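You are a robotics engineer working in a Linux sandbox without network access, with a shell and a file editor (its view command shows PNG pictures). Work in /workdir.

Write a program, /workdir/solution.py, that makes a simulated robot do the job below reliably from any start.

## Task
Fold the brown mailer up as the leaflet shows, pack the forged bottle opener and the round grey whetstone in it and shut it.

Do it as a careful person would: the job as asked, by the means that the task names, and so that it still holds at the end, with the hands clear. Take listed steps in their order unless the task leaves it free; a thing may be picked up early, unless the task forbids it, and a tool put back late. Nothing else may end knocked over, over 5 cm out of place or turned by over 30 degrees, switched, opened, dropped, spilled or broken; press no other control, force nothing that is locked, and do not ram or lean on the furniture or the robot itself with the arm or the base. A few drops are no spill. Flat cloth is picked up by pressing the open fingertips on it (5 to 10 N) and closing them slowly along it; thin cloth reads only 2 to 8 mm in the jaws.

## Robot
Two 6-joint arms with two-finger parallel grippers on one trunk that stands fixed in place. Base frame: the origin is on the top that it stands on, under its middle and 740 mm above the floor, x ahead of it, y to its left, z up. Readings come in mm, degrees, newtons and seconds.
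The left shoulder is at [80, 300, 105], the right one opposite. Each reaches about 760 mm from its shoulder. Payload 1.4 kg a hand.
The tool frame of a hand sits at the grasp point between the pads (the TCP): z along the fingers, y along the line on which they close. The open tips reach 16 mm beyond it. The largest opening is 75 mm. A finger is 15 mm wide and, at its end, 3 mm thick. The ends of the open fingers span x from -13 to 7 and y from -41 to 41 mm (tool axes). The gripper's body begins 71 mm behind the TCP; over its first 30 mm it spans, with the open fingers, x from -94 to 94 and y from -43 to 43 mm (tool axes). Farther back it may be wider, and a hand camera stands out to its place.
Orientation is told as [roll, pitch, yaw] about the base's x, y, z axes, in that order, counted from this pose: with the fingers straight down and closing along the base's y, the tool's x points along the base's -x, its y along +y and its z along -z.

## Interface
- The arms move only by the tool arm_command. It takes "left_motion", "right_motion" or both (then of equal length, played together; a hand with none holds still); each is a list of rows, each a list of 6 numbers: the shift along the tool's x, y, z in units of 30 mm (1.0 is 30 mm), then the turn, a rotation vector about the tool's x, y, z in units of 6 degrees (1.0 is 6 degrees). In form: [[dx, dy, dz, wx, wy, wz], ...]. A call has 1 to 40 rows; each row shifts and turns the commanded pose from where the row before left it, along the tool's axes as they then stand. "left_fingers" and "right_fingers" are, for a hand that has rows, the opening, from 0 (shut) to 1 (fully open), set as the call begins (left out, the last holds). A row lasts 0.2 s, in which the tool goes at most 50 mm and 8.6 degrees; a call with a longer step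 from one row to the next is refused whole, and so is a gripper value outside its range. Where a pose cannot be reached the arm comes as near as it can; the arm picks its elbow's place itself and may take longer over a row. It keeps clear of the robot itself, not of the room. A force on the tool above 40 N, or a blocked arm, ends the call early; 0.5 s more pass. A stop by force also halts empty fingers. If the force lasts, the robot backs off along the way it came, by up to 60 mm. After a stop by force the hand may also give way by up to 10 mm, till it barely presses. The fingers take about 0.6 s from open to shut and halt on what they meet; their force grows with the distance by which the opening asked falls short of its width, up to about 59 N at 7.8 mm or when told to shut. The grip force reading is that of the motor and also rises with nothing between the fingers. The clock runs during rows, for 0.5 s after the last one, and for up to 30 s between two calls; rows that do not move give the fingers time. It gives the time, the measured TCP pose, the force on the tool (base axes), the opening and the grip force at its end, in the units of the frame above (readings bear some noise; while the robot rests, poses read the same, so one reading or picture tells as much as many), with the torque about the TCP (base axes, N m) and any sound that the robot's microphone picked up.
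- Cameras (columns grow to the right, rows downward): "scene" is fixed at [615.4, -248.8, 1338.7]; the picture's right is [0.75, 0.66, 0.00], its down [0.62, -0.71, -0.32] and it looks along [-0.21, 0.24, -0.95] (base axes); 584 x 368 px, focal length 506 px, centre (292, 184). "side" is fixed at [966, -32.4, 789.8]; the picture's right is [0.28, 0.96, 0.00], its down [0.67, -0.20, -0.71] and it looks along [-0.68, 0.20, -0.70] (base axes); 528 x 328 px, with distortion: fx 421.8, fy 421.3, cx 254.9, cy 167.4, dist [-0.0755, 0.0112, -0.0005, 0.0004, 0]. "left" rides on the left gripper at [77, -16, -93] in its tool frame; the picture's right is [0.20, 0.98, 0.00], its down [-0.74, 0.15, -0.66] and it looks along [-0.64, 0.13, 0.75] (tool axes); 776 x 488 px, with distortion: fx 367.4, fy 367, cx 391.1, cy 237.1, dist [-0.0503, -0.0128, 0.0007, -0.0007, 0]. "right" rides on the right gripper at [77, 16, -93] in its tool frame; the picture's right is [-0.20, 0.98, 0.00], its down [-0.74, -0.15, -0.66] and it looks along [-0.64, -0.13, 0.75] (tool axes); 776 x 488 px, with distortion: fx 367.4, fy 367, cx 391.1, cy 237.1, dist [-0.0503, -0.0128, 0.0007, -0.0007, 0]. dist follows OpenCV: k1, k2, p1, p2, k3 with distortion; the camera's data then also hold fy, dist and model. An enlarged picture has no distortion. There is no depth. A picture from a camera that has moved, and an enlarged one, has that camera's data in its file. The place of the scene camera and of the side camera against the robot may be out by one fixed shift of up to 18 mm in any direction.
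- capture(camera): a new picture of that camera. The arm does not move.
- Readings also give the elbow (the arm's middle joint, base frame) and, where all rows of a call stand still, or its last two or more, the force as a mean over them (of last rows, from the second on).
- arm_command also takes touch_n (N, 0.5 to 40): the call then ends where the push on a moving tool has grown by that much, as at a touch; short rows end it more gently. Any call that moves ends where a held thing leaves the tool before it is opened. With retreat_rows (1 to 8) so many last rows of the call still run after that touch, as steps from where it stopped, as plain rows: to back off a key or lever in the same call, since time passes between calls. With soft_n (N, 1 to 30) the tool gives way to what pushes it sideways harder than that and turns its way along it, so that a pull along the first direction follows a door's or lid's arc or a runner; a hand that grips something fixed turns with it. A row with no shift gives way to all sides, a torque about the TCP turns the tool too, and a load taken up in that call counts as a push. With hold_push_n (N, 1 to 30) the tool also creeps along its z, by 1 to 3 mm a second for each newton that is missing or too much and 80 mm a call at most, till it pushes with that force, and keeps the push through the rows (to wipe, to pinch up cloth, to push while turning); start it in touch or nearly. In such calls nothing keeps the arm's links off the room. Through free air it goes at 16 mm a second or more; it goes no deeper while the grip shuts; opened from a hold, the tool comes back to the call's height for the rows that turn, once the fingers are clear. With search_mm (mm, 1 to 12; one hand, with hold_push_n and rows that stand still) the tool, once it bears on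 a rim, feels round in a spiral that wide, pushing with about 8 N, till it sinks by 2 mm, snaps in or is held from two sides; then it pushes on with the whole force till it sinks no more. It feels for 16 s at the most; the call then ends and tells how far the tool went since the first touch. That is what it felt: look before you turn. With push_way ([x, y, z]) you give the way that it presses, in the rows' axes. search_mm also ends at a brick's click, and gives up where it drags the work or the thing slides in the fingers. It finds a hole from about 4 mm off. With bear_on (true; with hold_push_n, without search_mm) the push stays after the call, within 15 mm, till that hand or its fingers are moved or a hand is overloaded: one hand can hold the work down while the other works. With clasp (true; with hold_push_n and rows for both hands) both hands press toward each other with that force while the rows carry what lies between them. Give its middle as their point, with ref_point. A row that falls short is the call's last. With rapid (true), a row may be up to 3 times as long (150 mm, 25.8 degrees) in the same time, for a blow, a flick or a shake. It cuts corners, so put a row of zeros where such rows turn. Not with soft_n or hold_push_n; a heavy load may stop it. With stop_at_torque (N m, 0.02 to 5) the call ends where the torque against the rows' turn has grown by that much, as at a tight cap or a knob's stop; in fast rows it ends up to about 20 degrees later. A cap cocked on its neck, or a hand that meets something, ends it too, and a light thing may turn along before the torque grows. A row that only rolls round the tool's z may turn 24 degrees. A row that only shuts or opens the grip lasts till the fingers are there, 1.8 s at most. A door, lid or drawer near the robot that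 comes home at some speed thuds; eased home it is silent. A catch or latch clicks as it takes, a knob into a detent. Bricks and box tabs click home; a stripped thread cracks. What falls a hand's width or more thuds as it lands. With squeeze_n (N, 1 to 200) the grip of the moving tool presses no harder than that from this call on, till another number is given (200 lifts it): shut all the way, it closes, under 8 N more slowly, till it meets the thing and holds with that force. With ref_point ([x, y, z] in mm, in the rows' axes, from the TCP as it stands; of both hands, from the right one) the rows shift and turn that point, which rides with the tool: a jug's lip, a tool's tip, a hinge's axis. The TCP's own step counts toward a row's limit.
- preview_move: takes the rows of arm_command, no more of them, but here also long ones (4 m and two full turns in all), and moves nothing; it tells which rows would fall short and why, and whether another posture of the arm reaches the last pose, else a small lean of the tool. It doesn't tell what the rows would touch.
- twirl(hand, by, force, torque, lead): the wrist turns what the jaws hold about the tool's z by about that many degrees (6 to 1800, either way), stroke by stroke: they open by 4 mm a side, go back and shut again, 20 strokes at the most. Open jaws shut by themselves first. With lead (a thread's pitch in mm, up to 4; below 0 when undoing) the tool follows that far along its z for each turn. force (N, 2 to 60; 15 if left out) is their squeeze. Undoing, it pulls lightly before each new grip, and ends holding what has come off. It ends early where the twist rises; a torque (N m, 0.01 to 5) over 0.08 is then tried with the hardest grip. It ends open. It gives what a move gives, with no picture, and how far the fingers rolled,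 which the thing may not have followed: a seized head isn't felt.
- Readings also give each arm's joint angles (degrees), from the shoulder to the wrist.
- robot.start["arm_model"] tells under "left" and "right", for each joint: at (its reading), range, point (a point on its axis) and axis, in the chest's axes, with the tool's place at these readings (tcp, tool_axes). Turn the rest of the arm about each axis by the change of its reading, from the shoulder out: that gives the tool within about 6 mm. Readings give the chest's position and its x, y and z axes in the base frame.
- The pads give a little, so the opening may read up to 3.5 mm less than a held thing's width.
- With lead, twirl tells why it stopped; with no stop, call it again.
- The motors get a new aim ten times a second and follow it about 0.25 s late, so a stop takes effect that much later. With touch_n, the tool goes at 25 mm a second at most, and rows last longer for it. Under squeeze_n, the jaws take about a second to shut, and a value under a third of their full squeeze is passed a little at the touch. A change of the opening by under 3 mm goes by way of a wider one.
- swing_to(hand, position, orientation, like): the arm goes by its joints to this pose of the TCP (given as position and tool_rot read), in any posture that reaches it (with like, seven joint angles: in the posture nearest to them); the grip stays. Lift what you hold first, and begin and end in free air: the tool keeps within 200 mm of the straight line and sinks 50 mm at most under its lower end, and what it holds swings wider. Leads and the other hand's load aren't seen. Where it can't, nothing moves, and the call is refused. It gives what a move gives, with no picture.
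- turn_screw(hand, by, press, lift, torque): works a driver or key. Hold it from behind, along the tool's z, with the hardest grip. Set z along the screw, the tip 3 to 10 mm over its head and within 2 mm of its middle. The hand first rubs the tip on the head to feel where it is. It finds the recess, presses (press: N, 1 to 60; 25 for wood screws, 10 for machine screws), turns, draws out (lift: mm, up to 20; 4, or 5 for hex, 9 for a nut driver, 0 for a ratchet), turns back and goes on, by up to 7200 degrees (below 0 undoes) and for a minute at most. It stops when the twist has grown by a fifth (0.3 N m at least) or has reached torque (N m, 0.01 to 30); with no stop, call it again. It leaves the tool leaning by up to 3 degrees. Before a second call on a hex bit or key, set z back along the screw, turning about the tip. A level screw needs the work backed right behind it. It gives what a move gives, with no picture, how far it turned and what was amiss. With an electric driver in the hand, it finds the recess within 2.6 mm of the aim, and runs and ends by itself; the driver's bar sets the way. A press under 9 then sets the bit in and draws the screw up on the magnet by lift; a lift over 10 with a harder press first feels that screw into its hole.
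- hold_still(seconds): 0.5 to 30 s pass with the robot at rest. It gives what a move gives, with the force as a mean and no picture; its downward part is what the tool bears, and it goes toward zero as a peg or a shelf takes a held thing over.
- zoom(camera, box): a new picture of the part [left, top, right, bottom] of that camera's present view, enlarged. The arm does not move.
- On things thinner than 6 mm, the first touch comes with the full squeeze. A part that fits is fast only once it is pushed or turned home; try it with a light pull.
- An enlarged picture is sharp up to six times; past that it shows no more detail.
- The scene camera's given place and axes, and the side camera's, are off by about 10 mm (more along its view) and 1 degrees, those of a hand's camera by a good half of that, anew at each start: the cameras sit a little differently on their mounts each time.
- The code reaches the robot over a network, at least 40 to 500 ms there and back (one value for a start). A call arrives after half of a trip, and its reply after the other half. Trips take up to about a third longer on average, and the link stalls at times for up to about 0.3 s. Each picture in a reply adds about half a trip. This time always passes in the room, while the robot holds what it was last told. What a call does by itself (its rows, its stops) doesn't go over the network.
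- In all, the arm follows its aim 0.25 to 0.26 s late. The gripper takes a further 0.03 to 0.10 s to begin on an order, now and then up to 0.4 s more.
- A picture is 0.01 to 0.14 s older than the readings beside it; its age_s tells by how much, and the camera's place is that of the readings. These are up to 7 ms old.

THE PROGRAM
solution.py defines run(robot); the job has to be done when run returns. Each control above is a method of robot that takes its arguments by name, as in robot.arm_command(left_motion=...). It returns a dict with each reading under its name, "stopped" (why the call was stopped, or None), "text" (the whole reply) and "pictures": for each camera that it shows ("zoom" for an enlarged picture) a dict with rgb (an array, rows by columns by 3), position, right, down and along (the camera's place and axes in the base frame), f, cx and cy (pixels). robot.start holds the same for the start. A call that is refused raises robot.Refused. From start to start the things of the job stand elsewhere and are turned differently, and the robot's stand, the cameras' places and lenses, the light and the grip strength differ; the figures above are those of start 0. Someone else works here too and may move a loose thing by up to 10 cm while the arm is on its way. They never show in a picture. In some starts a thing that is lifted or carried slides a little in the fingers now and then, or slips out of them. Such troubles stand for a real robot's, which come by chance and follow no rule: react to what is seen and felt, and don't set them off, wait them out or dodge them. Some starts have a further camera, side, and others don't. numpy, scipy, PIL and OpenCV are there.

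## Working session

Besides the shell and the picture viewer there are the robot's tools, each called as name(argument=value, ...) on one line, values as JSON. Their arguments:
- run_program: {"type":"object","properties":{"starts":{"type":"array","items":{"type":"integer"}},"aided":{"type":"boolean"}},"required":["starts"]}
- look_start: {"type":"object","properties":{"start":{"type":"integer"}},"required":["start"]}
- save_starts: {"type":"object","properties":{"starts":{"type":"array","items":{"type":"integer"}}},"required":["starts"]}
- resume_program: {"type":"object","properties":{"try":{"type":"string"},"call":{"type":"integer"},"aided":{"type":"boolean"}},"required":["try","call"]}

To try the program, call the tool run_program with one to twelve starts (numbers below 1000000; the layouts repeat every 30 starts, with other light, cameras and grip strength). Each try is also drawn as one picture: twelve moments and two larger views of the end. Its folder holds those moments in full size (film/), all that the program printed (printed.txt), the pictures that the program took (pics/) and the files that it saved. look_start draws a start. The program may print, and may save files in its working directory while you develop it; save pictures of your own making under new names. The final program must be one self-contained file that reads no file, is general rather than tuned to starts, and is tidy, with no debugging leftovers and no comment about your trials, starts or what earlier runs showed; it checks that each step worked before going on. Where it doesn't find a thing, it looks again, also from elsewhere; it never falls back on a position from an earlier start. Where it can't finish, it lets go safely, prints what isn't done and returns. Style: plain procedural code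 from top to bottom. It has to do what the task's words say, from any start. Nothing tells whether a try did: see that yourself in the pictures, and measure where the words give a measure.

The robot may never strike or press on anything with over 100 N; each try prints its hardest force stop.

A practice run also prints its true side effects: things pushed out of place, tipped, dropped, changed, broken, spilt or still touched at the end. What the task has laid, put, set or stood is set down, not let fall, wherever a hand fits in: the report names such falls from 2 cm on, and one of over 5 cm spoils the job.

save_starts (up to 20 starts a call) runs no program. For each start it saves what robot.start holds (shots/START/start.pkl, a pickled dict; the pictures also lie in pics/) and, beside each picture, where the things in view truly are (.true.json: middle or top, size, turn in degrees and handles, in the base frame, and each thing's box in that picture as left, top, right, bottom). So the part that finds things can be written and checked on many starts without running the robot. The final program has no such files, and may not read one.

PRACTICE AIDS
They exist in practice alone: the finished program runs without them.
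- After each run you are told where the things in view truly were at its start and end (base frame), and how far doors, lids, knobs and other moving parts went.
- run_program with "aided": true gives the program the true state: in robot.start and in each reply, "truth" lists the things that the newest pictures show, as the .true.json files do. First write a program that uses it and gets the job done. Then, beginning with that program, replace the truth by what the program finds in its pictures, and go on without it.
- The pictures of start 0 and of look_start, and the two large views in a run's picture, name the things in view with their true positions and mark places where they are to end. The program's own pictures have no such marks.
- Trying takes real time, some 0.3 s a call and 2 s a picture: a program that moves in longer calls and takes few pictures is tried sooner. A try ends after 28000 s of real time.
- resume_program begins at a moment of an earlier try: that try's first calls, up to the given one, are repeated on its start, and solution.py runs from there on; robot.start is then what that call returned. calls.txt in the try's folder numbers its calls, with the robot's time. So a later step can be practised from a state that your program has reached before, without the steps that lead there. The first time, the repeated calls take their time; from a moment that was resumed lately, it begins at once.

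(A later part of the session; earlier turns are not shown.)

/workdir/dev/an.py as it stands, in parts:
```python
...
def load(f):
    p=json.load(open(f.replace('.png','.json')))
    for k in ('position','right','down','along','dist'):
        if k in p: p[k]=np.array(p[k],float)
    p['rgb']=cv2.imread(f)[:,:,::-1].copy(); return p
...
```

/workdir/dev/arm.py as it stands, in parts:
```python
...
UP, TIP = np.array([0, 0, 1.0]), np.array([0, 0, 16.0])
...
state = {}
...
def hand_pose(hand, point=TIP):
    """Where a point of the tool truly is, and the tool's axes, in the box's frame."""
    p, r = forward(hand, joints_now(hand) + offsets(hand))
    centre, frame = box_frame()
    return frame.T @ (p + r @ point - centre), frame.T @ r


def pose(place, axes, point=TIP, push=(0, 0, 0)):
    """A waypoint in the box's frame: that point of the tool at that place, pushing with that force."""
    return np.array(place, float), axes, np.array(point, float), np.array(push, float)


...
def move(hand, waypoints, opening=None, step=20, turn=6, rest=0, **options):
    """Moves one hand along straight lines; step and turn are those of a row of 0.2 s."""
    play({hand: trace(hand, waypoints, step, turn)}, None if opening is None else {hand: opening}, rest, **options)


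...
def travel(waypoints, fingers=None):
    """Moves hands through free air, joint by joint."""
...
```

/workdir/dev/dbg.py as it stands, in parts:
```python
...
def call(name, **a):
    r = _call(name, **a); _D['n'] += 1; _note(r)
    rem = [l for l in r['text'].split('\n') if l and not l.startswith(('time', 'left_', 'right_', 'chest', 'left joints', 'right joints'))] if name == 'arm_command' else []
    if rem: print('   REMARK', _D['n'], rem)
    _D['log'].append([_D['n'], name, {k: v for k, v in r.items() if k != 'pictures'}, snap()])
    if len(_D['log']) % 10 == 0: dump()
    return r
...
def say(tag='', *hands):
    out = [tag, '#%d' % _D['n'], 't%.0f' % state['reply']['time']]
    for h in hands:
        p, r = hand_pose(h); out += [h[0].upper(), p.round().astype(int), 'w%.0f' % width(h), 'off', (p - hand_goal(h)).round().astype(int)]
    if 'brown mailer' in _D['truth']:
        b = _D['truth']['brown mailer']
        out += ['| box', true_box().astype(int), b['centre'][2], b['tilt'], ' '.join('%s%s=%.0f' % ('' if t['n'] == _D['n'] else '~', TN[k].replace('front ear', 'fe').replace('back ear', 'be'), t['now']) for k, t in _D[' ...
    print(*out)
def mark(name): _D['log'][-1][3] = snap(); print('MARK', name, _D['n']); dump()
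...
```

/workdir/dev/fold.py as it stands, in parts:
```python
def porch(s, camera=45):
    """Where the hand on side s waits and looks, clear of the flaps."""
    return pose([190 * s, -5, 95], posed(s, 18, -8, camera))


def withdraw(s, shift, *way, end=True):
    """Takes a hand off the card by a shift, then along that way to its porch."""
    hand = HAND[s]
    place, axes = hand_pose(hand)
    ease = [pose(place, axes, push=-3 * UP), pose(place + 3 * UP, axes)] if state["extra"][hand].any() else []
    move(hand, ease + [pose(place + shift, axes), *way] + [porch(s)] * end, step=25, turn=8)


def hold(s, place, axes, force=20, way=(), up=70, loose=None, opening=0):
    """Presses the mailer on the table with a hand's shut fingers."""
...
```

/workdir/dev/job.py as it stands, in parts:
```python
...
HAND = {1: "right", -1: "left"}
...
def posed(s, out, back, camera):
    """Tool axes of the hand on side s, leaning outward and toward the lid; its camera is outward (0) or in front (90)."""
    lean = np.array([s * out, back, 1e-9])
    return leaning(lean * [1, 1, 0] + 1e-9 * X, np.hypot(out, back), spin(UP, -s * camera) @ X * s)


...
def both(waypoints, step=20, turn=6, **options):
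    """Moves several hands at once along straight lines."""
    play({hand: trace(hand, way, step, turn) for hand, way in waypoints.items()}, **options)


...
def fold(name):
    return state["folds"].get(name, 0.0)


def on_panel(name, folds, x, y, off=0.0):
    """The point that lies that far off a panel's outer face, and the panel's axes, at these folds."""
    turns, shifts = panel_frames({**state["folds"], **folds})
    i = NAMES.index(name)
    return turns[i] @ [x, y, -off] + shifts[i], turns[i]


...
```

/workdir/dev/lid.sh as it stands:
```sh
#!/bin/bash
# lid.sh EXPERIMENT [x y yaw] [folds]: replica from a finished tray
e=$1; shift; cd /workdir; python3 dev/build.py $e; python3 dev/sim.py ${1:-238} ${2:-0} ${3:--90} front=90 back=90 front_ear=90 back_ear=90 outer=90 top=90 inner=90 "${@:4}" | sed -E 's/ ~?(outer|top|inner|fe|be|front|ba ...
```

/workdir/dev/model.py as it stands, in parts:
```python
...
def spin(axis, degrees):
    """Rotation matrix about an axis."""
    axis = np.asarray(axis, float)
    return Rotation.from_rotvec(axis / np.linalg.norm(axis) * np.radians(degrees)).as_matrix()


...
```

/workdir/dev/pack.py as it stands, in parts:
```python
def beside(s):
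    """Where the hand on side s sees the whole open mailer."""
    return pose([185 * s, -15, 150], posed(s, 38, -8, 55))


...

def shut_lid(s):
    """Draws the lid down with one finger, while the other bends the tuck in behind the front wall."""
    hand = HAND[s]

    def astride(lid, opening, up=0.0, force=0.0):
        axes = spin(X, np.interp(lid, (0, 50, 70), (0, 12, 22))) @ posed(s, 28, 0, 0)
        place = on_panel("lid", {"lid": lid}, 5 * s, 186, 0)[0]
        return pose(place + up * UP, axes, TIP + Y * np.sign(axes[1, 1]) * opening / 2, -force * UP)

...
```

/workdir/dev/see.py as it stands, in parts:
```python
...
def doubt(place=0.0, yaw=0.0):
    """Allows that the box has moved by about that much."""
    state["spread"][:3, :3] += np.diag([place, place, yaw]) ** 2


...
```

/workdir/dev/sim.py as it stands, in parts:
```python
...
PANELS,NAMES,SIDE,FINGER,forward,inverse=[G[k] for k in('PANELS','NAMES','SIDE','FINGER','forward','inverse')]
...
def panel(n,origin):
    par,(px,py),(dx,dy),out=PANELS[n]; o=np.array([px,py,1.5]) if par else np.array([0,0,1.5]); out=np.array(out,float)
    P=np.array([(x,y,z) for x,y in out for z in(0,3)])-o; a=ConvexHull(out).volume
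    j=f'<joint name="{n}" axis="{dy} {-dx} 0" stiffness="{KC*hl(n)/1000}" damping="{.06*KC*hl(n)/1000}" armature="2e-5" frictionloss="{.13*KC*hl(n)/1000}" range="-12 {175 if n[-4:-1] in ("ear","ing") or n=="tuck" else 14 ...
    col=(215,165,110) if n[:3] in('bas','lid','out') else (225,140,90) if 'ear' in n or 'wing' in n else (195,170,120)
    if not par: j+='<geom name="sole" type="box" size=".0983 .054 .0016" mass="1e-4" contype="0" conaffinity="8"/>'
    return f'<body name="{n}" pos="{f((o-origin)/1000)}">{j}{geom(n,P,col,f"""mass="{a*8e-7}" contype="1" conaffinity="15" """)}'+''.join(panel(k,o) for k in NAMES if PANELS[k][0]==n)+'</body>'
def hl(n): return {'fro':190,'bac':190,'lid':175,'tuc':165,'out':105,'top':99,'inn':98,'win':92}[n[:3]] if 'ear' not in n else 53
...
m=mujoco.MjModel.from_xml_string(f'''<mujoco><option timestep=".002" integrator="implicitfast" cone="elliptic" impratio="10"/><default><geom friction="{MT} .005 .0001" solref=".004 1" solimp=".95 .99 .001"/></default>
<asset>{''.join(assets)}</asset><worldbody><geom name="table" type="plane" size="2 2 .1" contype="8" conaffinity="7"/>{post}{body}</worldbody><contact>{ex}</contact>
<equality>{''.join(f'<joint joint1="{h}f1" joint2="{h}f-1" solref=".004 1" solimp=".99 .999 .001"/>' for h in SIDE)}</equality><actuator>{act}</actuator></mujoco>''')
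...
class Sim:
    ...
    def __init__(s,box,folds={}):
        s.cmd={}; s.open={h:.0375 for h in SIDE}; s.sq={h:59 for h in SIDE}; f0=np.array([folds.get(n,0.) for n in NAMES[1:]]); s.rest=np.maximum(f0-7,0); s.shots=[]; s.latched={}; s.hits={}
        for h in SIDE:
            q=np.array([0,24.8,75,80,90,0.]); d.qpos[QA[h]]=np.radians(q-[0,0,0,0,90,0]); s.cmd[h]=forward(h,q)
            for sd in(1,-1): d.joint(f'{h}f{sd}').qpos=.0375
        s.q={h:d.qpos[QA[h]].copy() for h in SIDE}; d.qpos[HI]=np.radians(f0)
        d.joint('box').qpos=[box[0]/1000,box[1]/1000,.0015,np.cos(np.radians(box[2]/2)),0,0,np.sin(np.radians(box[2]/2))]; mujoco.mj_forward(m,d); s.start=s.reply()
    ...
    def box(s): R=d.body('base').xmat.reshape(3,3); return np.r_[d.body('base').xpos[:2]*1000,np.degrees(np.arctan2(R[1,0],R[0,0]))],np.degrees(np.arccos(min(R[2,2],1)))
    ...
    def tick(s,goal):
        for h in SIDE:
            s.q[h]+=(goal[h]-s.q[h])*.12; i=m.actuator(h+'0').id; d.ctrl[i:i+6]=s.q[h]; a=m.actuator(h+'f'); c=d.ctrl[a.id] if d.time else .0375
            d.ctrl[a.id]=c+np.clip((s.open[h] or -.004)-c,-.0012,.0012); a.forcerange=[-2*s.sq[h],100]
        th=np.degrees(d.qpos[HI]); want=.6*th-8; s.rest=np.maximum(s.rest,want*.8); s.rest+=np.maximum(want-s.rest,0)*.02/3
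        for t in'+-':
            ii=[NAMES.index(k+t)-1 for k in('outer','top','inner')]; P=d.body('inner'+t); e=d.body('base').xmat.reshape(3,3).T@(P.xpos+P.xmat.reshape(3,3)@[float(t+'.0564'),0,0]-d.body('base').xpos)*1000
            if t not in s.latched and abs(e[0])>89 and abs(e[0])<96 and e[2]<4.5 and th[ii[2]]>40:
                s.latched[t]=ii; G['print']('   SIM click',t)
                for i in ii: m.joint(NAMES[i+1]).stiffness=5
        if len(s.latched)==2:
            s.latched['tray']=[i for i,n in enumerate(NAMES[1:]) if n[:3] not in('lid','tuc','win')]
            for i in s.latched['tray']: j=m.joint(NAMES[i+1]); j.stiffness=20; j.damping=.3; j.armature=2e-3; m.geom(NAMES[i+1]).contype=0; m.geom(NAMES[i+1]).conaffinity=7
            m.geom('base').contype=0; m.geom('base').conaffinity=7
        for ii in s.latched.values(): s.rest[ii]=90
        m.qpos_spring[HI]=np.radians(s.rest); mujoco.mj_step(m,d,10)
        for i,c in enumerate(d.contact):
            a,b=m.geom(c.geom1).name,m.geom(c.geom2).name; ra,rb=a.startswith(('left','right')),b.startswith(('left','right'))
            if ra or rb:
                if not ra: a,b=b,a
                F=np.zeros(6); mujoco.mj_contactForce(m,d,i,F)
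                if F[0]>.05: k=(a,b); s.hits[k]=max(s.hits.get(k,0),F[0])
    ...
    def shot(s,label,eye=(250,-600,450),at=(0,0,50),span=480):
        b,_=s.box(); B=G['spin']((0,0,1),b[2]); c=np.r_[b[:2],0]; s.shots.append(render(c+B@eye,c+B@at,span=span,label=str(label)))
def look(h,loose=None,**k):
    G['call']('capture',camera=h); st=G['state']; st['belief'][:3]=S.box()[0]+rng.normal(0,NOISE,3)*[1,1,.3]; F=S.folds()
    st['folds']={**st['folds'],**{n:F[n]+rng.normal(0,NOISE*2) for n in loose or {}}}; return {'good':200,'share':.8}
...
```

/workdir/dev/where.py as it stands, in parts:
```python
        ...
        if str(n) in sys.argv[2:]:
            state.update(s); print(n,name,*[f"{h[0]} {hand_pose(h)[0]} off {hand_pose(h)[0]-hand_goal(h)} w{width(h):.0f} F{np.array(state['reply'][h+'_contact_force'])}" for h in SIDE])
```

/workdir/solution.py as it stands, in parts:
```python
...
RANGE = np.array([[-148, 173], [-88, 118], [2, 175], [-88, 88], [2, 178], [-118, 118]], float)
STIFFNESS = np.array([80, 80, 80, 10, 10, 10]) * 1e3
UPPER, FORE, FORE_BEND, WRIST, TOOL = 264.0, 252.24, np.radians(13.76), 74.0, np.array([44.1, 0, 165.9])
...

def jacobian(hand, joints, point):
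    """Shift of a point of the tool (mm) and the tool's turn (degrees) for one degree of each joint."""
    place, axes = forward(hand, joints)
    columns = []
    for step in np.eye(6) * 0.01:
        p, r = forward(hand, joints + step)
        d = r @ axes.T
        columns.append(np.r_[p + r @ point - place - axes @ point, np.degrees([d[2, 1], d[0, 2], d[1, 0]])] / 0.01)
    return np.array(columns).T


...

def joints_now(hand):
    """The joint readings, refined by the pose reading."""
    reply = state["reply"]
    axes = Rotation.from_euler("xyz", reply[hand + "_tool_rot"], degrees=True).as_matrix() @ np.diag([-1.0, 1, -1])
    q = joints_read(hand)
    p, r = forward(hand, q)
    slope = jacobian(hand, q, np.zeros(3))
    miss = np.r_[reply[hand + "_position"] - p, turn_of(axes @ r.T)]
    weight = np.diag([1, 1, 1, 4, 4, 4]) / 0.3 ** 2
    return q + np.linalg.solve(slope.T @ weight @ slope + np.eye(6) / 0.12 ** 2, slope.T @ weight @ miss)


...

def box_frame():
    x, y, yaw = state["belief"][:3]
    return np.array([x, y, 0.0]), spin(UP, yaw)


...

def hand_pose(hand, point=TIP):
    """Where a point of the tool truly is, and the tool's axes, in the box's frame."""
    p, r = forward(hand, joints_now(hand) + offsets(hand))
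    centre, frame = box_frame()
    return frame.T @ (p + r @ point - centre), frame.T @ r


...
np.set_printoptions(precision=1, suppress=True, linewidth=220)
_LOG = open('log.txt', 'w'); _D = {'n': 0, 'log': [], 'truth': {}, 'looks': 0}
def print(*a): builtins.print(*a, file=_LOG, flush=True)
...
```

View /workdir/runs/055_start26/film.png

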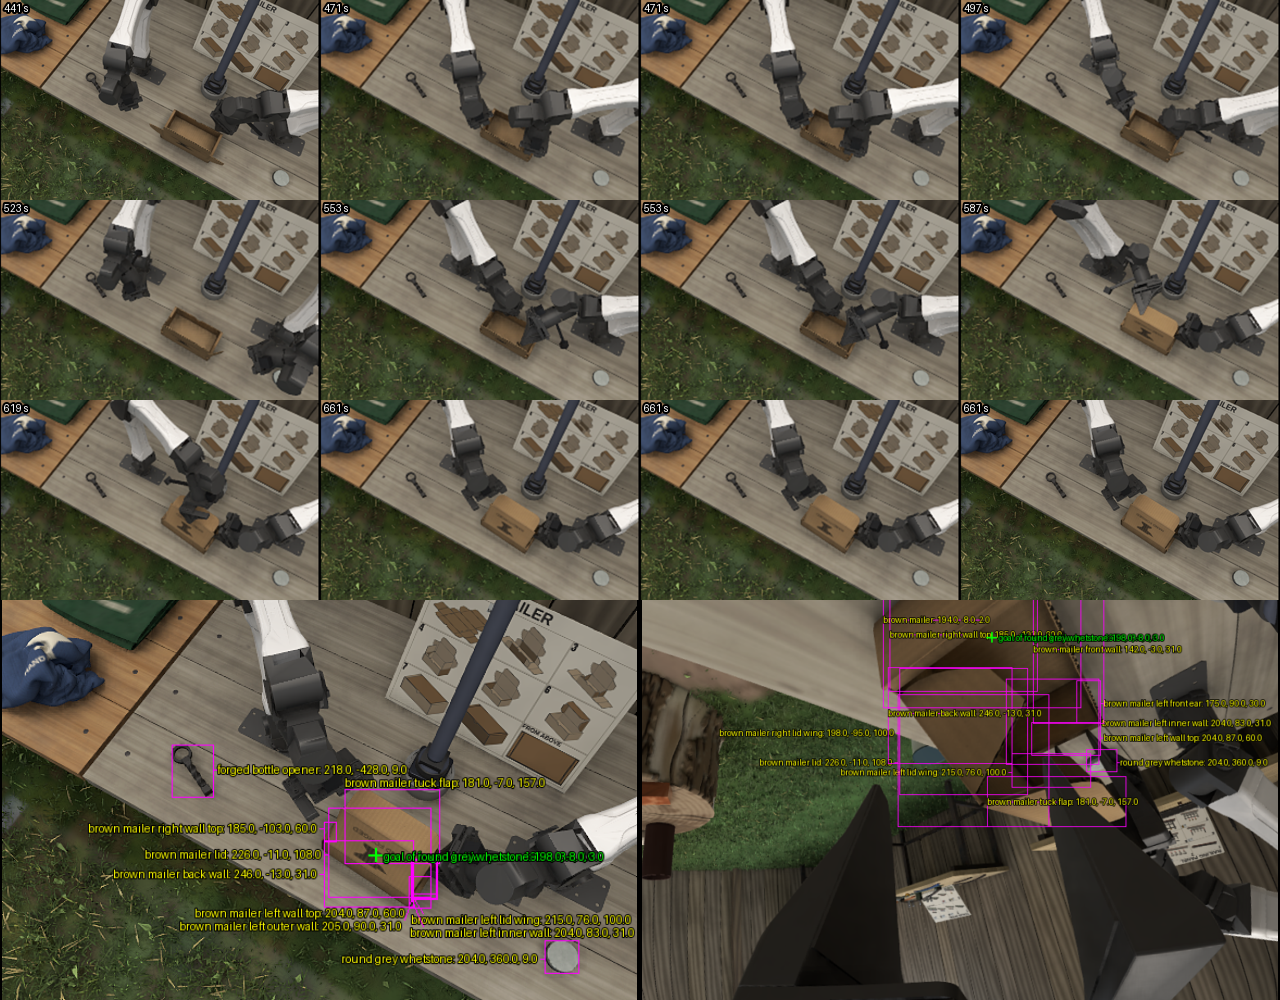

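```bash
cd /workdir; cat > tmp/f1.py <<'E'
import sys,pickle,numpy as np
G={}; exec(compile(open('/workdir/runs/055_start26/solution.py').read().replace("open('log.txt', 'w')","open('/dev/null','w')"),'s','exec'),G)
L=pickle.load(open('/workdir/runs/055_start26/log.pkl','rb')); np.set_printoptions(precision=1,suppress=True)
for l in L:
    if l[0] in (284,286,289,290,334,340,341,342,348,349,350,351,352,353,357,361,364):
        st=G['state']; st.update(l[3]); h='right'; q=G['joints_now'](h); aim=G['inverse'](h,*st['aim'][h])[0]; dq=aim-q
        tau=np.radians(dq-np.sign(dq)*np.minimum(np.abs(dq),st['slack'][h]))*G['STIFFNESS']
        p,r=G['hand_pose'](h); pt=G['TIP']+np.array([0,1,0])*np.sign(r[1,1])*G['width'](h)/2
        J=np.degrees(G['jacobian'](h,q,pt)[:3]); w=1/np.array([500,1000,700,60,90,90]); F=np.linalg.lstsq(J.T*w[:,None],tau*w,rcond=None)[0]
        print(l[0],'dq',dq,'F by hand',G['box_frame']()[1].T@F,'res',(tau-J.T@F)*w,'read',G['box_frame']()[1].T@l[2][h+'_contact_force'],'q',q.round())
E
python3 tmp/f1.py
```

```text
284 dq [ 0.7 -0.1  0.4 -0.9  0.2  0.7] F by hand [-2.   0.4 -1.2] res [ 0.5 -0.3 -0.3  0.   0.2  0.3] read [ 1.2  2.2 -0.3] q [ 23. -28. 137.  31.  47. -10.]
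286 dq [ 0.5  0.1  0.  -1.9 -0.2 -0.3] F by hand [-2.1  1.3 -0.7] res [ 0.4 -0.3  0.1 -0.   0.1  0.1] read [ 0.9  0.7 -0.2] q [ 45. -41. 145.  18.  78. -10.]
289 dq [ 0.   1.   0.4 -1.4 -0.1 -0.7] F by hand [-1.4  1.7 -0.3] res [ 0.3  0.2  0.4 -0.1  0.1 -0.2] read [ 1.4 -0.6  2.7] q [ 70. -32. 151.  -4. 118. -28.]
290 dq [-0.1  1.2  0.3 -1.2  0.  -0.4] F by hand [-1.2  1.6 -0.2] res [ 0.4  0.5  0.3 -0.1  0.2  0.2] read [ 2.7 -0.8  1.3] q [ 71. -29. 153. -12. 122. -33.]
334 dq [ 0.1  1.   0.6 -1.4  1.2 -0.6] F by hand [ 1.4 -1.   1.1] res [-0.1  0.6  0.5 -0.2 -0.1  0.3] read [-1.1  1.1  1.7] q [ 94. -29. 172. -53. 139. -86.]
340 dq [ 0.2  1.1  1.4  0.2  0.4 -0.4] F by hand [-2.2  1.3 -3.2] res [ 0.2 -0.5  0.5 -0.   0.   0. ] read [ 0.4 -1.4  6.5] q [ 67. -28. 123.  38.  94.  -8.]
341 dq [-0.2  1.1  1.6  0.6  0.6 -0.6] F by hand [-2.3  1.8 -3.7] res [ 0.3 -0.8  0.7 -0.1  0.1 -0.1] read [ 1.  -2.3  5.8] q [ 67. -28. 125.  34.  98.  -9.]
342 dq [-0.4  1.2  1.3  0.5  0.9 -0.4] F by hand [-1.7  1.9 -2.8] res [ 0.2 -0.4  0.4 -0.   0.1  0.2] read [-0.2 -3.1  3.4] q [ 66. -28. 128.  30. 100. -11.]
348 dq [ 0.1 -0.1  0.4 -0.7  0.3  0.3] F by hand [-0.3  0.2 -0.1] res [-0.  -0.   0.1 -0.   0.   0.2] read [-1.6  1.3  2.5] q [ 61.  -3. 103.  53.  80. -25.]
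349 dq [ 0.9 -0.3  0.5 -0.1 -0.7  0.8] F by hand [ 0.1 -0.6  0.6] res [ 1.3  0.2  0.2 -0.1  0.5  0.4] read [-1.2  2.5  1.7] q [ 65.  -7. 107.  49.  86. -22.]
350 dq [ 1.1  0.3  0.6 -0.2 -2.   1.1] F by hand [-0.3 -1.9  0.5] res [ 1.   0.2  0.4 -0.1  0.4  0.6] read [0.9 2.8 2.8] q [ 71. -10. 112.  45.  93. -19.]
351 dq [ 1.2  0.4  0.7  0.  -2.9  1.2] F by hand [-0.5 -2.6  0.2] res [ 0.8  0.1  0.5 -0.1  0.3  0.3] read [0.4 3.3 4. ] q [ 75. -12. 116.  41.  98. -16.]
352 dq [ 0.8  0.5  0.8  0.3 -3.5  1.1] F by hand [-1.  -2.3 -1.3] res [-0.3 -0.4  0.1 -0.  -0.1  0.2] read [0.7 3.9 3.2] q [ 80. -13. 120.  37. 103. -15.]
353 dq [ 0.6  1.3  0.   0.9 -4.1  1.1] F by hand [-1.2 -2.3 -2.3] res [-1.1  0.1 -0.9  0.1 -0.4 -0.2] read [2.8 2.8 2.4] q [ 77. -12. 119.  38. 102. -17.]
357 dq [ 0.1  1.7 -0.1  0.8 -4.4 -0.4] F by hand [-2.  -1.5 -3.6] res [-1.6  0.2 -1.3  0.3 -0.8 -1.3] read [ 2.6 -0.   2.7] q [ 74. -12. 118.  38. 100. -19.]
361 dq [ 0.9  1.6  0.8  1.  -3.6  1.5] F by hand [-0.6 -2.2 -2.1] res [ 0.2  0.5 -0.2 -0.   0.2  0.4] read [0.3 2.7 4.1] q [ 87. -12. 128.  28. 115. -13.]
364 dq [ 0.6  2.7  2.2  0.4 -7.5  2. ] F by hand [-5.3  1.1 -9.9] res [ 0.1 -0.2  0.5 -0.1  0.1  0.3] read [3.2 1.2 9.5] q [ 89. -11. 131.  23. 118. -12.]
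```

```bash
cd /workdir; python3 - <<'E'
s=open('dev/sim.py').read()
s=s.replace('''frictionloss="{.13*KC*hl(n)/1000}" range="-12 ''','''frictionloss="{.12*hl(n)/1000}" range="{-5 if n=="lid" else -12} ''')
s=s.replace("""        for t in'+-':
            ii=[NAMES""","""        s.peak=np.maximum(s.peak,th)
        for i,n in enumerate(NAMES[1:]):
            if not any(i in ii for ii in s.latched.values()): m.jnt_stiffness[m.joint(n).id]=.88*hl(n)/1000/np.radians(max(.46*s.peak[i]+7,14))
        for t in'+-':
            ii=[NAMES""")
s=s.replace("s.rest=np.maximum(f0-7,0);","s.rest=np.maximum(f0-7,0); s.peak=np.where(f0>0,(f0+1)/.6,0);")
s=s.replace("want=.6*th-8;","want=.6*th-6;")
open('dev/sim.py','w').write(s)

s=open('dev/pack.py').read()
a=s.index('def shut_lid(s):')
s=s[:a]+'''def astride(s, lid, tuck, on_lid, on_tuck, force=0.0, up=0.0):
    """The hand on side s with a fingertip on the lid and one on the tuck, that far from their crease; and its opening."""
    folds = {"lid": lid, "tuck": tuck}
    rear, front = on_panel("lid", folds, 0, 213.3 - on_lid)[0], on_panel("tuck", folds, 0, 213.3 + on_tuck)[0]
    lean = np.clip(np.degrees(np.arctan2(*(rear - front)[:0:-1])), -8, 20)
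    axes, opening = spin(X, lean) @ posed(s, 28, 0, 0), np.linalg.norm(rear - front)
    return pose(front + up * UP, axes, TIP - Y * np.sign(axes[1, 1]) * opening / 2, -force * UP), opening


def shut_lid(s):
    """Presses the lid down by its crease, pinches the tuck in behind the front wall and pushes the lid home."""
    hand, watcher = HAND[s], HAND[-s]

    def watch(tag):
        say(tag, hand)

    both({hand: [pose([90 * s, 10, 205], posed(s, 36, -5, 0))], watcher: [beside(-s)]}, step=25, turn=8, fingers={hand: 22})
    doubt(3, 1.5)
    look(watcher, {"back": 3, "lid": 4, "tuck": 6})
    look(hand, {"back": 3, "lid": 4, "tuck": 6}); say("over", hand)
    lid, tuck = fold("lid"), fold("tuck")
    move(hand, [astride(s, lid, tuck, 12, 14, 0, up)[0] for up in (25, 6)], step=12); shot("astride", (500, -200, 300), (0, 0, 100))
    for angle in np.linspace(lid, 50, 6):
        state["folds"]["back"] = 90
        move(hand, [astride(s, angle, tuck + 8, 12, 14, 2.5)[0]], step=6); watch("lid %d" % angle)
    waypoint, opening = astride(s, 50, tuck, 34, 28, 2.2)
    move(hand, [astride(s, 50, tuck, 34, 28, 2.2, 10)[0]], opening, rest=1)
    move(hand, [waypoint], step=5); watch("wide"); shot("wide", (500, -200, 300), (0, 0, 100))
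    for t in (0.25, 0.5, 0.75, 1):
        waypoint, opening = astride(s, 50 + 4 * t, tuck + t * (122 - tuck), 34, 28, 2.2)
        move(hand, [waypoint], opening, rest=1, squeeze_n=15); watch("pinch")
    shot("pinch", (500, -200, 300), (0, 0, 100))
    for angle in (60, 66, 72):
        move(hand, [astride(s, angle, 122, 34, 28, 2.2)[0]], step=5); watch("lid %d" % angle)
    shot("in", (500, -200, 300), (0, 0, 100))
    axes = hand_pose(hand)[1]

    def pressing(angle, force):
        return pose(on_panel("lid", {"lid": angle}, 0, 179)[0], axes, TIP + Y * np.sign(axes[1, 1]) * 35, -force * UP)

    move(hand, [pressing(72, 3)], 70, rest=2, squeeze_n=200); watch("opened")
    for angle, force in ((78, 3), (84, 3), (90, 3), (90, 6)):
        move(hand, [pressing(angle, force)], step=5); watch("lid %d %d" % (angle, force))
    shot("shut", (500, -200, 300), (0, 0, 100))
    call("hold_still", seconds=10)
    mark("shut")
    withdraw(s, [10 * s, 0, 60], pose([120 * s, -10, 150], posed(s, 30, -8, 30)), end=False)
    state["folds"].update(lid=88, tuck=90)
    look(watcher, {"lid": 10}); say("free", hand)
    call("hold_still", seconds=20)
    look(watcher, {"lid": 10}); say("free", hand)
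'''
open('dev/pack.py','w').write(s)
E
cat > dev/e28.py <<'E'
def trial():
    if 'SIM' in globals():
        state['belief'][:3]=SIM.box()[0]; state['folds']=SIM.folds(); travel({HAND[s]:[porch(s)] for s in HAND})
    else:
        withdraw(-1,[-20,0,25],end=False)
    shut_lid(1)
E
for mu in 0.55 1.2; do MU=$mu MT=.27 dev/lid.sh e28 215 0 -90 wing=92 tuck=69 | cut -c1-140; done
```

```text
over #4 t5 R [ 90  10 205] w22 off [0 0 0] | box [215   0 -90] 2 0 ~tuck=66 ~wing+=90 ~wing-=90
lid 0 #6 t10 R [  1  48 168] w22 off [ 1 -3  2] | box [215   0 -89] 2 0 lid=1 tuck=77 wing+=89 wing-=89
lid 10 #7 t12 R [  1  32 164] w22 off [1 0 2] | box [215   0 -89] 2 0 lid=9 tuck=78 wing+=89 wing-=89
lid 20 #8 t14 R [  0  14 156] w22 off [0 0 1] | box [215   0 -89] 2 0 lid=19 tuck=79 wing+=88 wing-=88
lid 30 #9 t15 R [  0  -3 145] w22 off [ 0 -2  0] | box [215   0 -89] 2 0 lid=30 tuck=79 wing+=88 wing-=88
lid 40 #10 t17 R [  0 -16 134] w22 off [ 0 -1  1] | box [215   0 -89] 2 0 lid=40 tuck=77 wing+=89 wing-=89
lid 50 #11 t19 R [  0 -28 119] w22 off [ 0 -2  0] | box [215   0 -89] 2 0 lid=52 tuck=74 wing+=89 wing-=89
wide #13 t21 R [  1 -24 111] w54 off [ 1  1 -1] | box [215   0 -89] 2 0 lid=49 tuck=72 wing+=89 wing-=89
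pinch #14 t24 R [  1 -27 104] w50 off [ 1 -2 -2] | box [215   0 -89] 2 0 lid=55 tuck=75 wing+=89 wing-=89
pinch #15 t27 R [  2 -26 100] w45 off [ 2 -4 -2] | box [219   0 -89] 2 0 lid=59 tuck=78 wing+=89 wing-=89
pinch #16 t30 R [  2 -24  96] w39 off [ 2 -4 -3] | box [225   0 -89] 2 0 lid=62 tuck=80 wing+=89 wing-=89
pinch #17 t32 R [  2 -21  93] w33 off [ 2 -4 -4] | box [231  -1 -89] 2 0 lid=65 tuck=78 wing+=89 wing-=89
lid 60 #18 t34 R [  2 -24  86] w33 off [ 2 -3 -3] | box [232  -1 -89] 2 0 lid=70 tuck=77 wing+=89 wing-=89
lid 66 #19 t35 R [  2 -25  78] w33 off [ 2 -2 -2] | box [232   0 -89] 2 0 lid=76 tuck=72 wing+=89 wing-=89
lid 72 #20 t36 R [  2 -26  68] w33 off [ 2 -2 -2] | box [233   0 -89] 2 0 lid=83 tuck=70 wing+=89 wing-=89
opened #21 t39 R [  4 -45  67] w70 off [ 4  0 -4] | box [217  -2 -90] 2 0 lid=77 tuck=67 wing+=89 wing-=89
lid 78 3 #22 t41 R [  4 -46  61] w70 off [ 4  0 -3] | box [217  -2 -90] 2 0 lid=82 tuck=66 wing+=89 wing-=89
lid 84 3 #23 t42 R [  3 -46  58] w70 off [3 1 1] | box [217  -2 -90] 2 0 lid=85 tuck=62 wing+=89 wing-=89
lid 90 3 #24 t43 R [  0 -44  56] w70 off [0 4 6] | box [219   0 -90] 2 0 lid=85 tuck=58 wing+=89 wing-=89
lid 90 6 #25 t44 R [  0 -44  56] w70 off [0 4 5] | box [219   0 -90] 2 0 lid=86 tuck=56 wing+=89 wing-=89
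MARK shut 26
free #28 t58 R [120 -14 150] w70 off [0 0 0] | box [219   0 -90] 2 0 ~lid=56 ~tuck=62 ~wing+=89 ~wing-=89
free #30 t78 R [120 -13 152] w70 off [0 1 2] | box [219   0 -90] 2 0 ~lid=52 ~tuck=63 ~wing+=89 ~wing-=89
 sim 78 s, real 6 s
over #4 t5 R [ 90  10 205] w22 off [0 0 0] | box [215   0 -90] 2 0 ~tuck=66 ~wing+=90 ~wing-=90
lid 0 #6 t10 R [  1  48 168] w22 off [ 1 -3  2] | box [215   0 -89] 2 0 lid=1 tuck=77 wing+=89 wing-=89
lid 10 #7 t12 R [  1  32 164] w22 off [1 0 2] | box [215   0 -89] 2 0 lid=9 tuck=78 wing+=89 wing-=89
lid 20 #8 t14 R [  0  14 156] w22 off [0 0 1] | box [215   0 -89] 2 0 lid=19 tuck=79 wing+=88 wing-=88
lid 30 #9 t15 R [  0  -3 145] w22 off [ 0 -2  0] | box [215   0 -89] 2 0 lid=30 tuck=79 wing+=88 wing-=88
lid 40 #10 t17 R [  0 -17 134] w22 off [ 0 -1  2] | box [215   0 -89] 2 0 lid=40 tuck=73 wing+=89 wing-=89
lid 50 #11 t19 R [  0 -29 119] w22 off [ 0 -2  0] | box [215   0 -89] 2 0 lid=52 tuck=70 wing+=89 wing-=89
wide #13 t21 R [  1 -24 112] w54 off [1 1 1] | box [217   0 -89] 2 0 lid=50 tuck=68 wing+=89 wing-=89
pinch #14 t24 R [  1 -27 104] w50 off [ 1 -3 -2] | box [216   0 -89] 2 0 lid=55 tuck=73 wing+=89 wing-=89
pinch #15 t27 R [  2 -26 100] w45 off [ 2 -4 -2] | box [217   0 -89] 2 0 lid=59 tuck=81 wing+=89 wing-=89
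pinch #16 t30 R [  3 -24  96] w39 off [ 3 -4 -3] | box [224   0 -89] 2 0 lid=62 tuck=81 wing+=89 wing-=89
pinch #17 t32 R [  3 -22  93] w33 off [ 3 -4 -4] | box [231   0 -89] 2 0 lid=66 tuck=80 wing+=89 wing-=89
lid 60 #18 t34 R [  3 -24  86] w33 off [ 3 -3 -3] | box [231   0 -89] 2 0 lid=70 tuck=79 wing+=89 wing-=89
lid 66 #19 t35 R [  2 -25  78] w33 off [ 2 -2 -2] | box [232   0 -89] 2 0 lid=76 tuck=72 wing+=89 wing-=89
lid 72 #20 t36 R [  2 -26  68] w33 off [ 2 -2 -2] | box [233   0 -89] 2 0 lid=83 tuck=69 wing+=89 wing-=89
opened #21 t39 R [  4 -45  67] w70 off [ 4 -1 -4] | box [227  -1 -89] 2 0 lid=79 tuck=67 wing+=89 wing-=89
lid 78 3 #22 t41 R [  4 -46  61] w70 off [ 4  0 -4] | box [226  -1 -89] 2 0 lid=83 tuck=66 wing+=89 wing-=89
lid 84 3 #23 t42 R [  4 -46  58] w70 off [3 1 1] | box [226  -1 -89] 2 0 lid=85 tuck=60 wing+=89 wing-=89
lid 90 3 #24 t43 R [  0 -44  57] w70 off [0 4 6] | box [228   0 -89] 2 0 lid=85 tuck=57 wing+=89 wing-=89
lid 90 6 #25 t44 R [  0 -44  56] w70 off [0 4 6] | box [228   0 -89] 2 0 lid=86 tuck=54 wing+=89 wing-=89
MARK shut 26
free #28 t58 R [120 -19 150] w70 off [0 0 0] | box [222   0 -89] 2 0 ~lid=56 ~tuck=59 ~wing+=89 ~wing-=89
free #30 t78 R [120 -18 152] w70 off [0 1 2] | box [222   0 -89] 2 0 ~lid=52 ~tuck=62 ~wing+=89 ~wing-=89
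 sim 78 s, real 6 s
```

```bash
cd /workdir; python3 - <<'E'
s=open('dev/pack.py').read()
a=s.index('    waypoint, opening = astride(s, 50, tuck, 34, 28, 2.2)'); b=s.index('    shot("shut", (500')
s=s[:a]+'''
    def behind(angle, lean, opening, force=2.2, up=0.0):
        axes = spin(X, lean) @ posed(s, 28, 0, 0)
        return pose(on_panel("lid", {"lid": angle}, 0, 213.3 - P["a"])[0] + up * UP, axes, TIP + Y * np.sign(axes[1, 1]) * opening / 2, -force * UP)

    move(hand, [behind(P["L"], P["l0"], 72, up=8)], 72, rest=1)
    move(hand, [behind(P["L"], P["l0"], 72)], step=5); watch("wide"); shot("wide", (500, -200, 300), (0, 0, 100))
    for t in (0.3, 0.5, 0.7, 0.85, 1):
        opening, lean = 72 + t * (P["w"] - 72), P["l0"] + t * (P["l1"] - P["l0"])
        move(hand, [behind(P["L"], lean, opening)], opening, rest=1, squeeze_n=15); watch("pinch")
    shot("pinch", (500, -200, 300), (0, 0, 100))
    for angle in (58, 65, 72):
        move(hand, [behind(angle, np.interp(angle, (P["L"], 72), (P["l1"], 20)), opening)], step=5); watch("lid %d" % angle)
    shot("in", (500, -200, 300), (0, 0, 100))
    move(hand, [behind(72, 20, 70, 3)], 70, rest=2, squeeze_n=200); watch("opened")
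    for angle, force in ((78, 3), (84, 3), (90, 3), (90, 6)):
        move(hand, [behind(angle, 20, 70, force)], step=5); watch("lid %d %d" % (angle, force))
'''+s[b:]
s=s.replace("def shut_lid(s):",'import os\nP = dict(a=28, L=48, l0=4, l1=10, w=26) | eval(os.environ.get("P", "{}"))\ndef shut_lid(s):').replace("np.linspace(lid, 50, 6)",'np.linspace(lid, P["L"], 6)')
open('dev/pack.py','w').write(s)
E
for mu in 0.55 1.2; do MU=$mu MT=.27 dev/lid.sh e28 215 0 -90 wing=92 tuck=69 | cut -c1-140 | tail -19; done
```

```text
pinch #18 t34 R [  1 -15 113] w26 off [1 0 4] | box [170   1 -90] 3 2 lid=15 tuck=153 wing+=87 wing-=87
lid 58 #19 t36 R [  1 -23 100] w26 off [ 1 -1  2] | box [171   1 -89] 2 0 lid=28 tuck=155 wing+=87 wing-=87
lid 65 #20 t37 R [  0 -25  94] w26 off [0 1 4] | box [172   1 -89] 2 0 lid=33 tuck=157 wing+=88 wing-=88
lid 72 #21 t39 R [ -1 -27  88] w26 off [-1  3  7] | box [172   2 -89] 2 0 lid=40 tuck=158 wing+=89 wing-=89
   SIM HIT {'right rail/tuck': 2.0}
opened #22 t42 R [  2 -47  74] w70 off [2 3 2] | box [161   1 -88] 2 0 lid=30 tuck=96 wing+=88 wing-=88
   SIM HIT {'right rail/tuck': 6.4}
lid 78 3 #23 t43 R [  1 -46  73] w70 off [1 6 8] | box [162   1 -88] 2 0 lid=32 tuck=95 wing+=88 wing-=88
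   SIM HIT {'right rail/tuck': 7.0}
lid 84 3 #24 t44 R [ -2 -44  71] w70 off [-2 10 14] | box [165   3 -86] 2 0 lid=35 tuck=94 wing+=88 wing-=88
   SIM HIT {'right rail/tuck': 11.4}
lid 90 3 #25 t46 R [ -4 -42  70] w71 off [-4 13 20] | box [166   3 -86] 3 1 lid=39 tuck=94 wing+=89 wing-=89
   SIM HIT {'right rail/tuck': 12.5}
lid 90 6 #26 t47 R [ -4 -41  70] w71 off [-4 13 20] | box [166   4 -86] 3 2 lid=39 tuck=94 wing+=89 wing-=89
MARK shut 27
   SIM HIT {'right rail/tuck': 11.9}
free #29 t60 R [117   0 148] w70 off [ 0  1 -2] | box [182  -5 -78] 2 0 ~lid=19 ~tuck=94 ~wing+=88 ~wing-=88
free #31 t80 R [117   1 149] w70 off [ 0  1 -1] | box [182  -5 -78] 2 0 ~lid=21 ~tuck=88 ~wing+=86 ~wing-=86
 sim 80 s, real 6 s
lid 48 #11 t19 R [  0 -27 122] w22 off [ 0 -2  0] | box [215   0 -89] 2 0 lid=50 tuck=71 wing+=89 wing-=89
wide #13 t21 R [  2 -37 111] w72 off [2 0 2] | box [207   0 -90] 2 0 lid=43 tuck=69 wing+=89 wing-=89
pinch #14 t24 R [ -3 -20 119] w59 off [-3 10 11] | box [201   5 -91] 2 0 lid=27 tuck=99 wing+=88 wing-=88
pinch #15 t27 R [ -5 -12 121] w50 off [-5 14 13] | box [195   7 -91] 2 0 lid=18 tuck=116 wing+=88 wing-=88
pinch #16 t29 R [ -6  -7 122] w41 off [-6 14 13] | box [188   8 -91] 2 0 lid=13 tuck=132 wing+=88 wing-=88
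pinch #17 t32 R [ -6 -13 119] w33 off [-6  5 11] | box [187   7 -90] 2 0 lid=21 tuck=139 wing+=87 wing-=87
pinch #18 t34 R [ -4 -13 117] w26 off [-4  2  8] | box [188   6 -90] 2 0 lid=25 tuck=146 wing+=87 wing-=87
lid 58 #19 t36 R [ -6 -21 109] w26 off [-6  1 11] | box [189   7 -90] 2 0 lid=36 tuck=146 wing+=88 wing-=88
lid 65 #20 t37 R [ -8 -25 101] w27 off [-8  1 12] | box [191   9 -91] 2 0 lid=45 tuck=147 wing+=89 wing-=89
lid 72 #21 t39 R [ -9 -28  93] w27 off [-9  2 13] | box [193  10 -91] 2 0 lid=53 tuck=147 wing+=89 wing-=89
opened #22 t42 R [ -5 -43  81] w70 off [-5  7  9] | box [195   7 -91] 2 0 lid=54 tuck=95 wing+=89 wing-=89
lid 78 3 #23 t43 R [ -5 -43  79] w71 off [-5  9 13] | box [195   7 -91] 2 0 lid=56 tuck=95 wing+=89 wing-=89
lid 84 3 #24 t44 R [ -8 -42  76] w71 off [-8 12 18] | box [196   9 -92] 2 0 lid=58 tuck=96 wing+=89 wing-=89
lid 90 3 #25 t46 R [-11 -40  73] w71 off [-11  15  23] | box [198  11 -92] 2 0 lid=61 tuck=98 wing+=89 wing-=89
lid 90 6 #26 t47 R [-11 -40  71] w71 off [-11  15  21] | box [198  11 -92] 2 0 lid=62 tuck=98 wing+=89 wing-=89
MARK shut 27
free #29 t60 R [-10  22 146] w70 off [ 1  0 -4] | box [ 179 -118 -116] 70 35 ~lid=55 ~tuck=94 ~wing+=89 ~wing-=89
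free #31 t80 R [-13  20 149] w70 off [ 0  0 -1] | box [ 181 -122 -118] 2 0 ~lid=35 ~tuck=83 ~wing+=88 ~wing-=88
 sim 80 s, real 6 s
```

```bash
cd /workdir; python3 - <<'E'
s=open('dev/pack.py').read()
s=s.replace('''    waypoint, opening''','''    waypoint, opening''')
s=s.replace('''
    def behind(angle, lean, opening, force=2.2, up=0.0):''','''    hold(-s, [-97 * s, -5, 65], posed(-s, 54, 0, 0), 18, up=45, opening=60); watch("held")

    def behind(angle, lean, opening, force=2.2, up=0.0):''')
open('dev/pack.py','w').write(s)
E
for P in "dict(l0=0,l1=16,w=28)" "dict(l0=-5,l1=20,w=30,a=32)"; do for mu in 0.55 1.2; do echo $P $mu; P=$P MU=$mu MT=.27 dev/lid.sh e28 215 0 -90 wing=92 tuck=69 | cut -c1-140 | tail -19 | sed 's/wing.*//' | grep -E "SIM|wide|pinch|lid 58|lid 72|opened|90 6|free"; done; done
```

```text
dict(l0=0,l1=16,w=28) 0.55
wide #16 t27 R [  3 -37 114] w72 off [3 0 3] | box [206  -1 -90] 2 0 lid=42 tuck=70 
pinch #17 t29 R [ -4 -25 117] w60 off [-4  5  8] | box [200   5 -91] 2 0 lid=31 tuck=101 
pinch #18 t32 R [ -6 -20 116] w51 off [-6  6  8] | box [195   7 -92] 2 0 lid=26 tuck=118 
pinch #19 t35 R [ -3 -25 109] w42 off [-3 -4  2] | box [197   5 -91] 2 0 lid=39 tuck=121 
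pinch #20 t37 R [ -2 -22 107] w35 off [-2 -4  0] | box [199   3 -92] 2 0 lid=42 tuck=129 
pinch #21 t40 R [ -1 -19 106] w28 off [-1 -4 -1] | box [200   2 -92] 2 0 lid=43 tuck=139 
lid 58 #22 t41 R [ -1 -23 101] w29 off [-1  0  5] | box [200   2 -92] 2 0 lid=48 tuck=139 
lid 72 #24 t44 R [ -4 -28  88] w29 off [-4  2  9] | box [203   4 -92] 2 0 lid=61 tuck=139 
opened #25 t47 R [ -1 -46  76] w70 off [-1  5  4] | box [200   2 -92] 2 0 lid=63 tuck=91 
lid 90 6 #29 t52 R [ -2 -51  56] w70 off [-2  4  6] | box [200   3 -92] 2 0 lid=84 tuck=67 
free #32 t65 R [123  10 148] w70 off [ 0  0 -2] | box [200   3 -92] 2 0 ~lid=54 ~tuck=77 ~
free #34 t85 R [123  11 149] w70 off [ 0  1 -1] | box [200   3 -92] 2 0 ~lid=51 ~tuck=77 ~
dict(l0=0,l1=16,w=28) 1.2
wide #16 t27 R [  2 -37 111] w72 off [2 1 0] | box [213  -1 -90] 2 0 lid=47 tuck=67 
pinch #17 t29 R [  2 -36 106] w59 off [ 2 -6 -3] | box [208  -1 -90] 2 0 lid=51 tuck=77 
pinch #18 t32 R [  3 -32 104] w50 off [ 3 -6 -4] | box [210  -1 -90] 2 0 lid=52 tuck=86 
pinch #19 t35 R [  3 -27 103] w42 off [ 3 -6 -4] | box [212  -1 -90] 2 0 lid=53 tuck=98 
pinch #20 t37 R [  2 -24 104] w35 off [ 2 -5 -3] | box [213  -1 -90] 2 0 lid=53 tuck=109 
pinch #21 t40 R [  2 -19 105] w29 off [ 2 -5 -2] | box [214   0 -90] 2 0 lid=52 tuck=121 
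lid 58 #22 t41 R [  1 -24  98] w29 off [ 1 -1  2] | box [215   0 -90] 2 0 lid=58 tuck=119 
lid 72 #24 t44 R [ -1 -30  84] w29 off [-1  1  4] | box [216   0 -90] 2 0 lid=70 tuck=114 
opened #25 t47 R [  2 -48  73] w70 off [2 2 0] | box [209   0 -91] 2 0 lid=71 tuck=103 
lid 90 6 #29 t52 R [  2 -53  49] w70 off [ 2  1 -1] | box [208   0 -91] 2 0 lid=93 tuck=87 
free #32 t65 R [119  -1 150] w70 off [0 0 0] | box [208   0 -91] 2 0 ~lid=92 ~tuck=88 ~
free #34 t85 R [119   0 152] w70 off [0 1 2] | box [208   0 -91] 2 0 ~lid=87 ~tuck=93 ~
dict(l0=-5,l1=20,w=30,a=32) 0.55
wide #16 t27 R [  1 -33 110] w72 off [ 1  1 -1] | box [211   0 -90] 2 0 lid=47 tuck=69 
pinch #17 t30 R [  3 -34 104] w59 off [ 3 -6 -3] | box [207  -1 -90] 2 0 lid=52 tuck=78 
pinch #18 t32 R [  3 -30 101] w51 off [ 3 -6 -4] | box [214  -1 -89] 2 0 lid=55 tuck=83 
pinch #19 t35 R [  3 -25 100] w43 off [ 3 -6 -4] | box [221   0 -89] 2 0 lid=58 tuck=85 
pinch #20 t37 R [  3 -21  99] w36 off [ 3 -5 -4] | box [229   0 -89] 2 0 lid=60 tuck=83 
pinch #21 t40 R [  3 -18  99] w30 off [ 3 -5 -5] | box [236   0 -89] 2 0 lid=62 tuck=80 
lid 58 #22 t42 R [  3 -21  91] w30 off [ 3 -1 -2] | box [236   0 -89] 2 0 lid=67 tuck=75 
lid 72 #24 t44 R [  2 -26  77] w30 off [ 2  2 -1] | box [235   0 -89] 2 0 lid=77 tuck=69 
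opened #25 t47 R [  4 -47  67] w70 off [ 4  0 -4] | box [226  -2 -89] 2 0 lid=78 tuck=67 
lid 90 6 #29 t52 R [  0 -46  56] w70 off [0 4 6] | box [228   0 -89] 2 0 lid=86 tuck=54 
free #32 t65 R [121 -18 150] w70 off [0 0 0] | box [223   0 -90] 2 0 ~lid=56 ~tuck=58 ~
free #34 t85 R [121 -17 152] w70 off [0 1 2] | box [223   0 -90] 2 0 ~lid=52 ~tuck=62 ~
dict(l0=-5,l1=20,w=30,a=32) 1.2
wide #16 t27 R [  1 -38 111] w72 off [ 1 -3 -1] | box [214   0 -90] 2 0 lid=51 tuck=68 
pinch #17 t30 R [  2 -34 104] w59 off [ 2 -5 -3] | box [209   0 -90] 2 0 lid=52 tuck=77 
pinch #18 t32 R [  3 -30 101] w51 off [ 3 -6 -4] | box [213  -1 -90] 2 0 lid=54 tuck=84 
pinch #19 t35 R [  3 -25  99] w43 off [ 3 -6 -4] | box [218  -1 -89] 2 0 lid=56 tuck=93 
pinch #20 t37 R [  3 -21  99] w37 off [ 3 -6 -4] | box [220  -1 -89] 2 0 lid=57 tuck=101 
pinch #21 t40 R [  3 -18  99] w30 off [ 3 -5 -4] | box [223   0 -89] 2 0 lid=58 tuck=112 
lid 58 #22 t42 R [  2 -21  94] w31 off [ 2 -1  0] | box [223   0 -89] 2 0 lid=62 tuck=108 
lid 72 #24 t44 R [  2 -27  78] w30 off [2 1 0] | box [223   0 -90] 2 0 lid=75 tuck=101 
opened #25 t47 R [  4 -46  68] w70 off [ 4  0 -4] | box [216  -1 -90] 2 0 lid=77 tuck=100 
lid 90 6 #29 t52 R [  4 -49  48] w70 off [ 4  1 -2] | box [215  -1 -90] 2 0 lid=93 tuck=87 
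free #32 t65 R [118 -10 150] w70 off [0 0 0] | box [215  -1 -90] 2 0 ~lid=92 ~tuck=88 ~
free #34 t85 R [118  -9 152] w70 off [0 1 2] | box [215  -1 -90] 2 0 ~lid=90 ~tuck=90 ~
```

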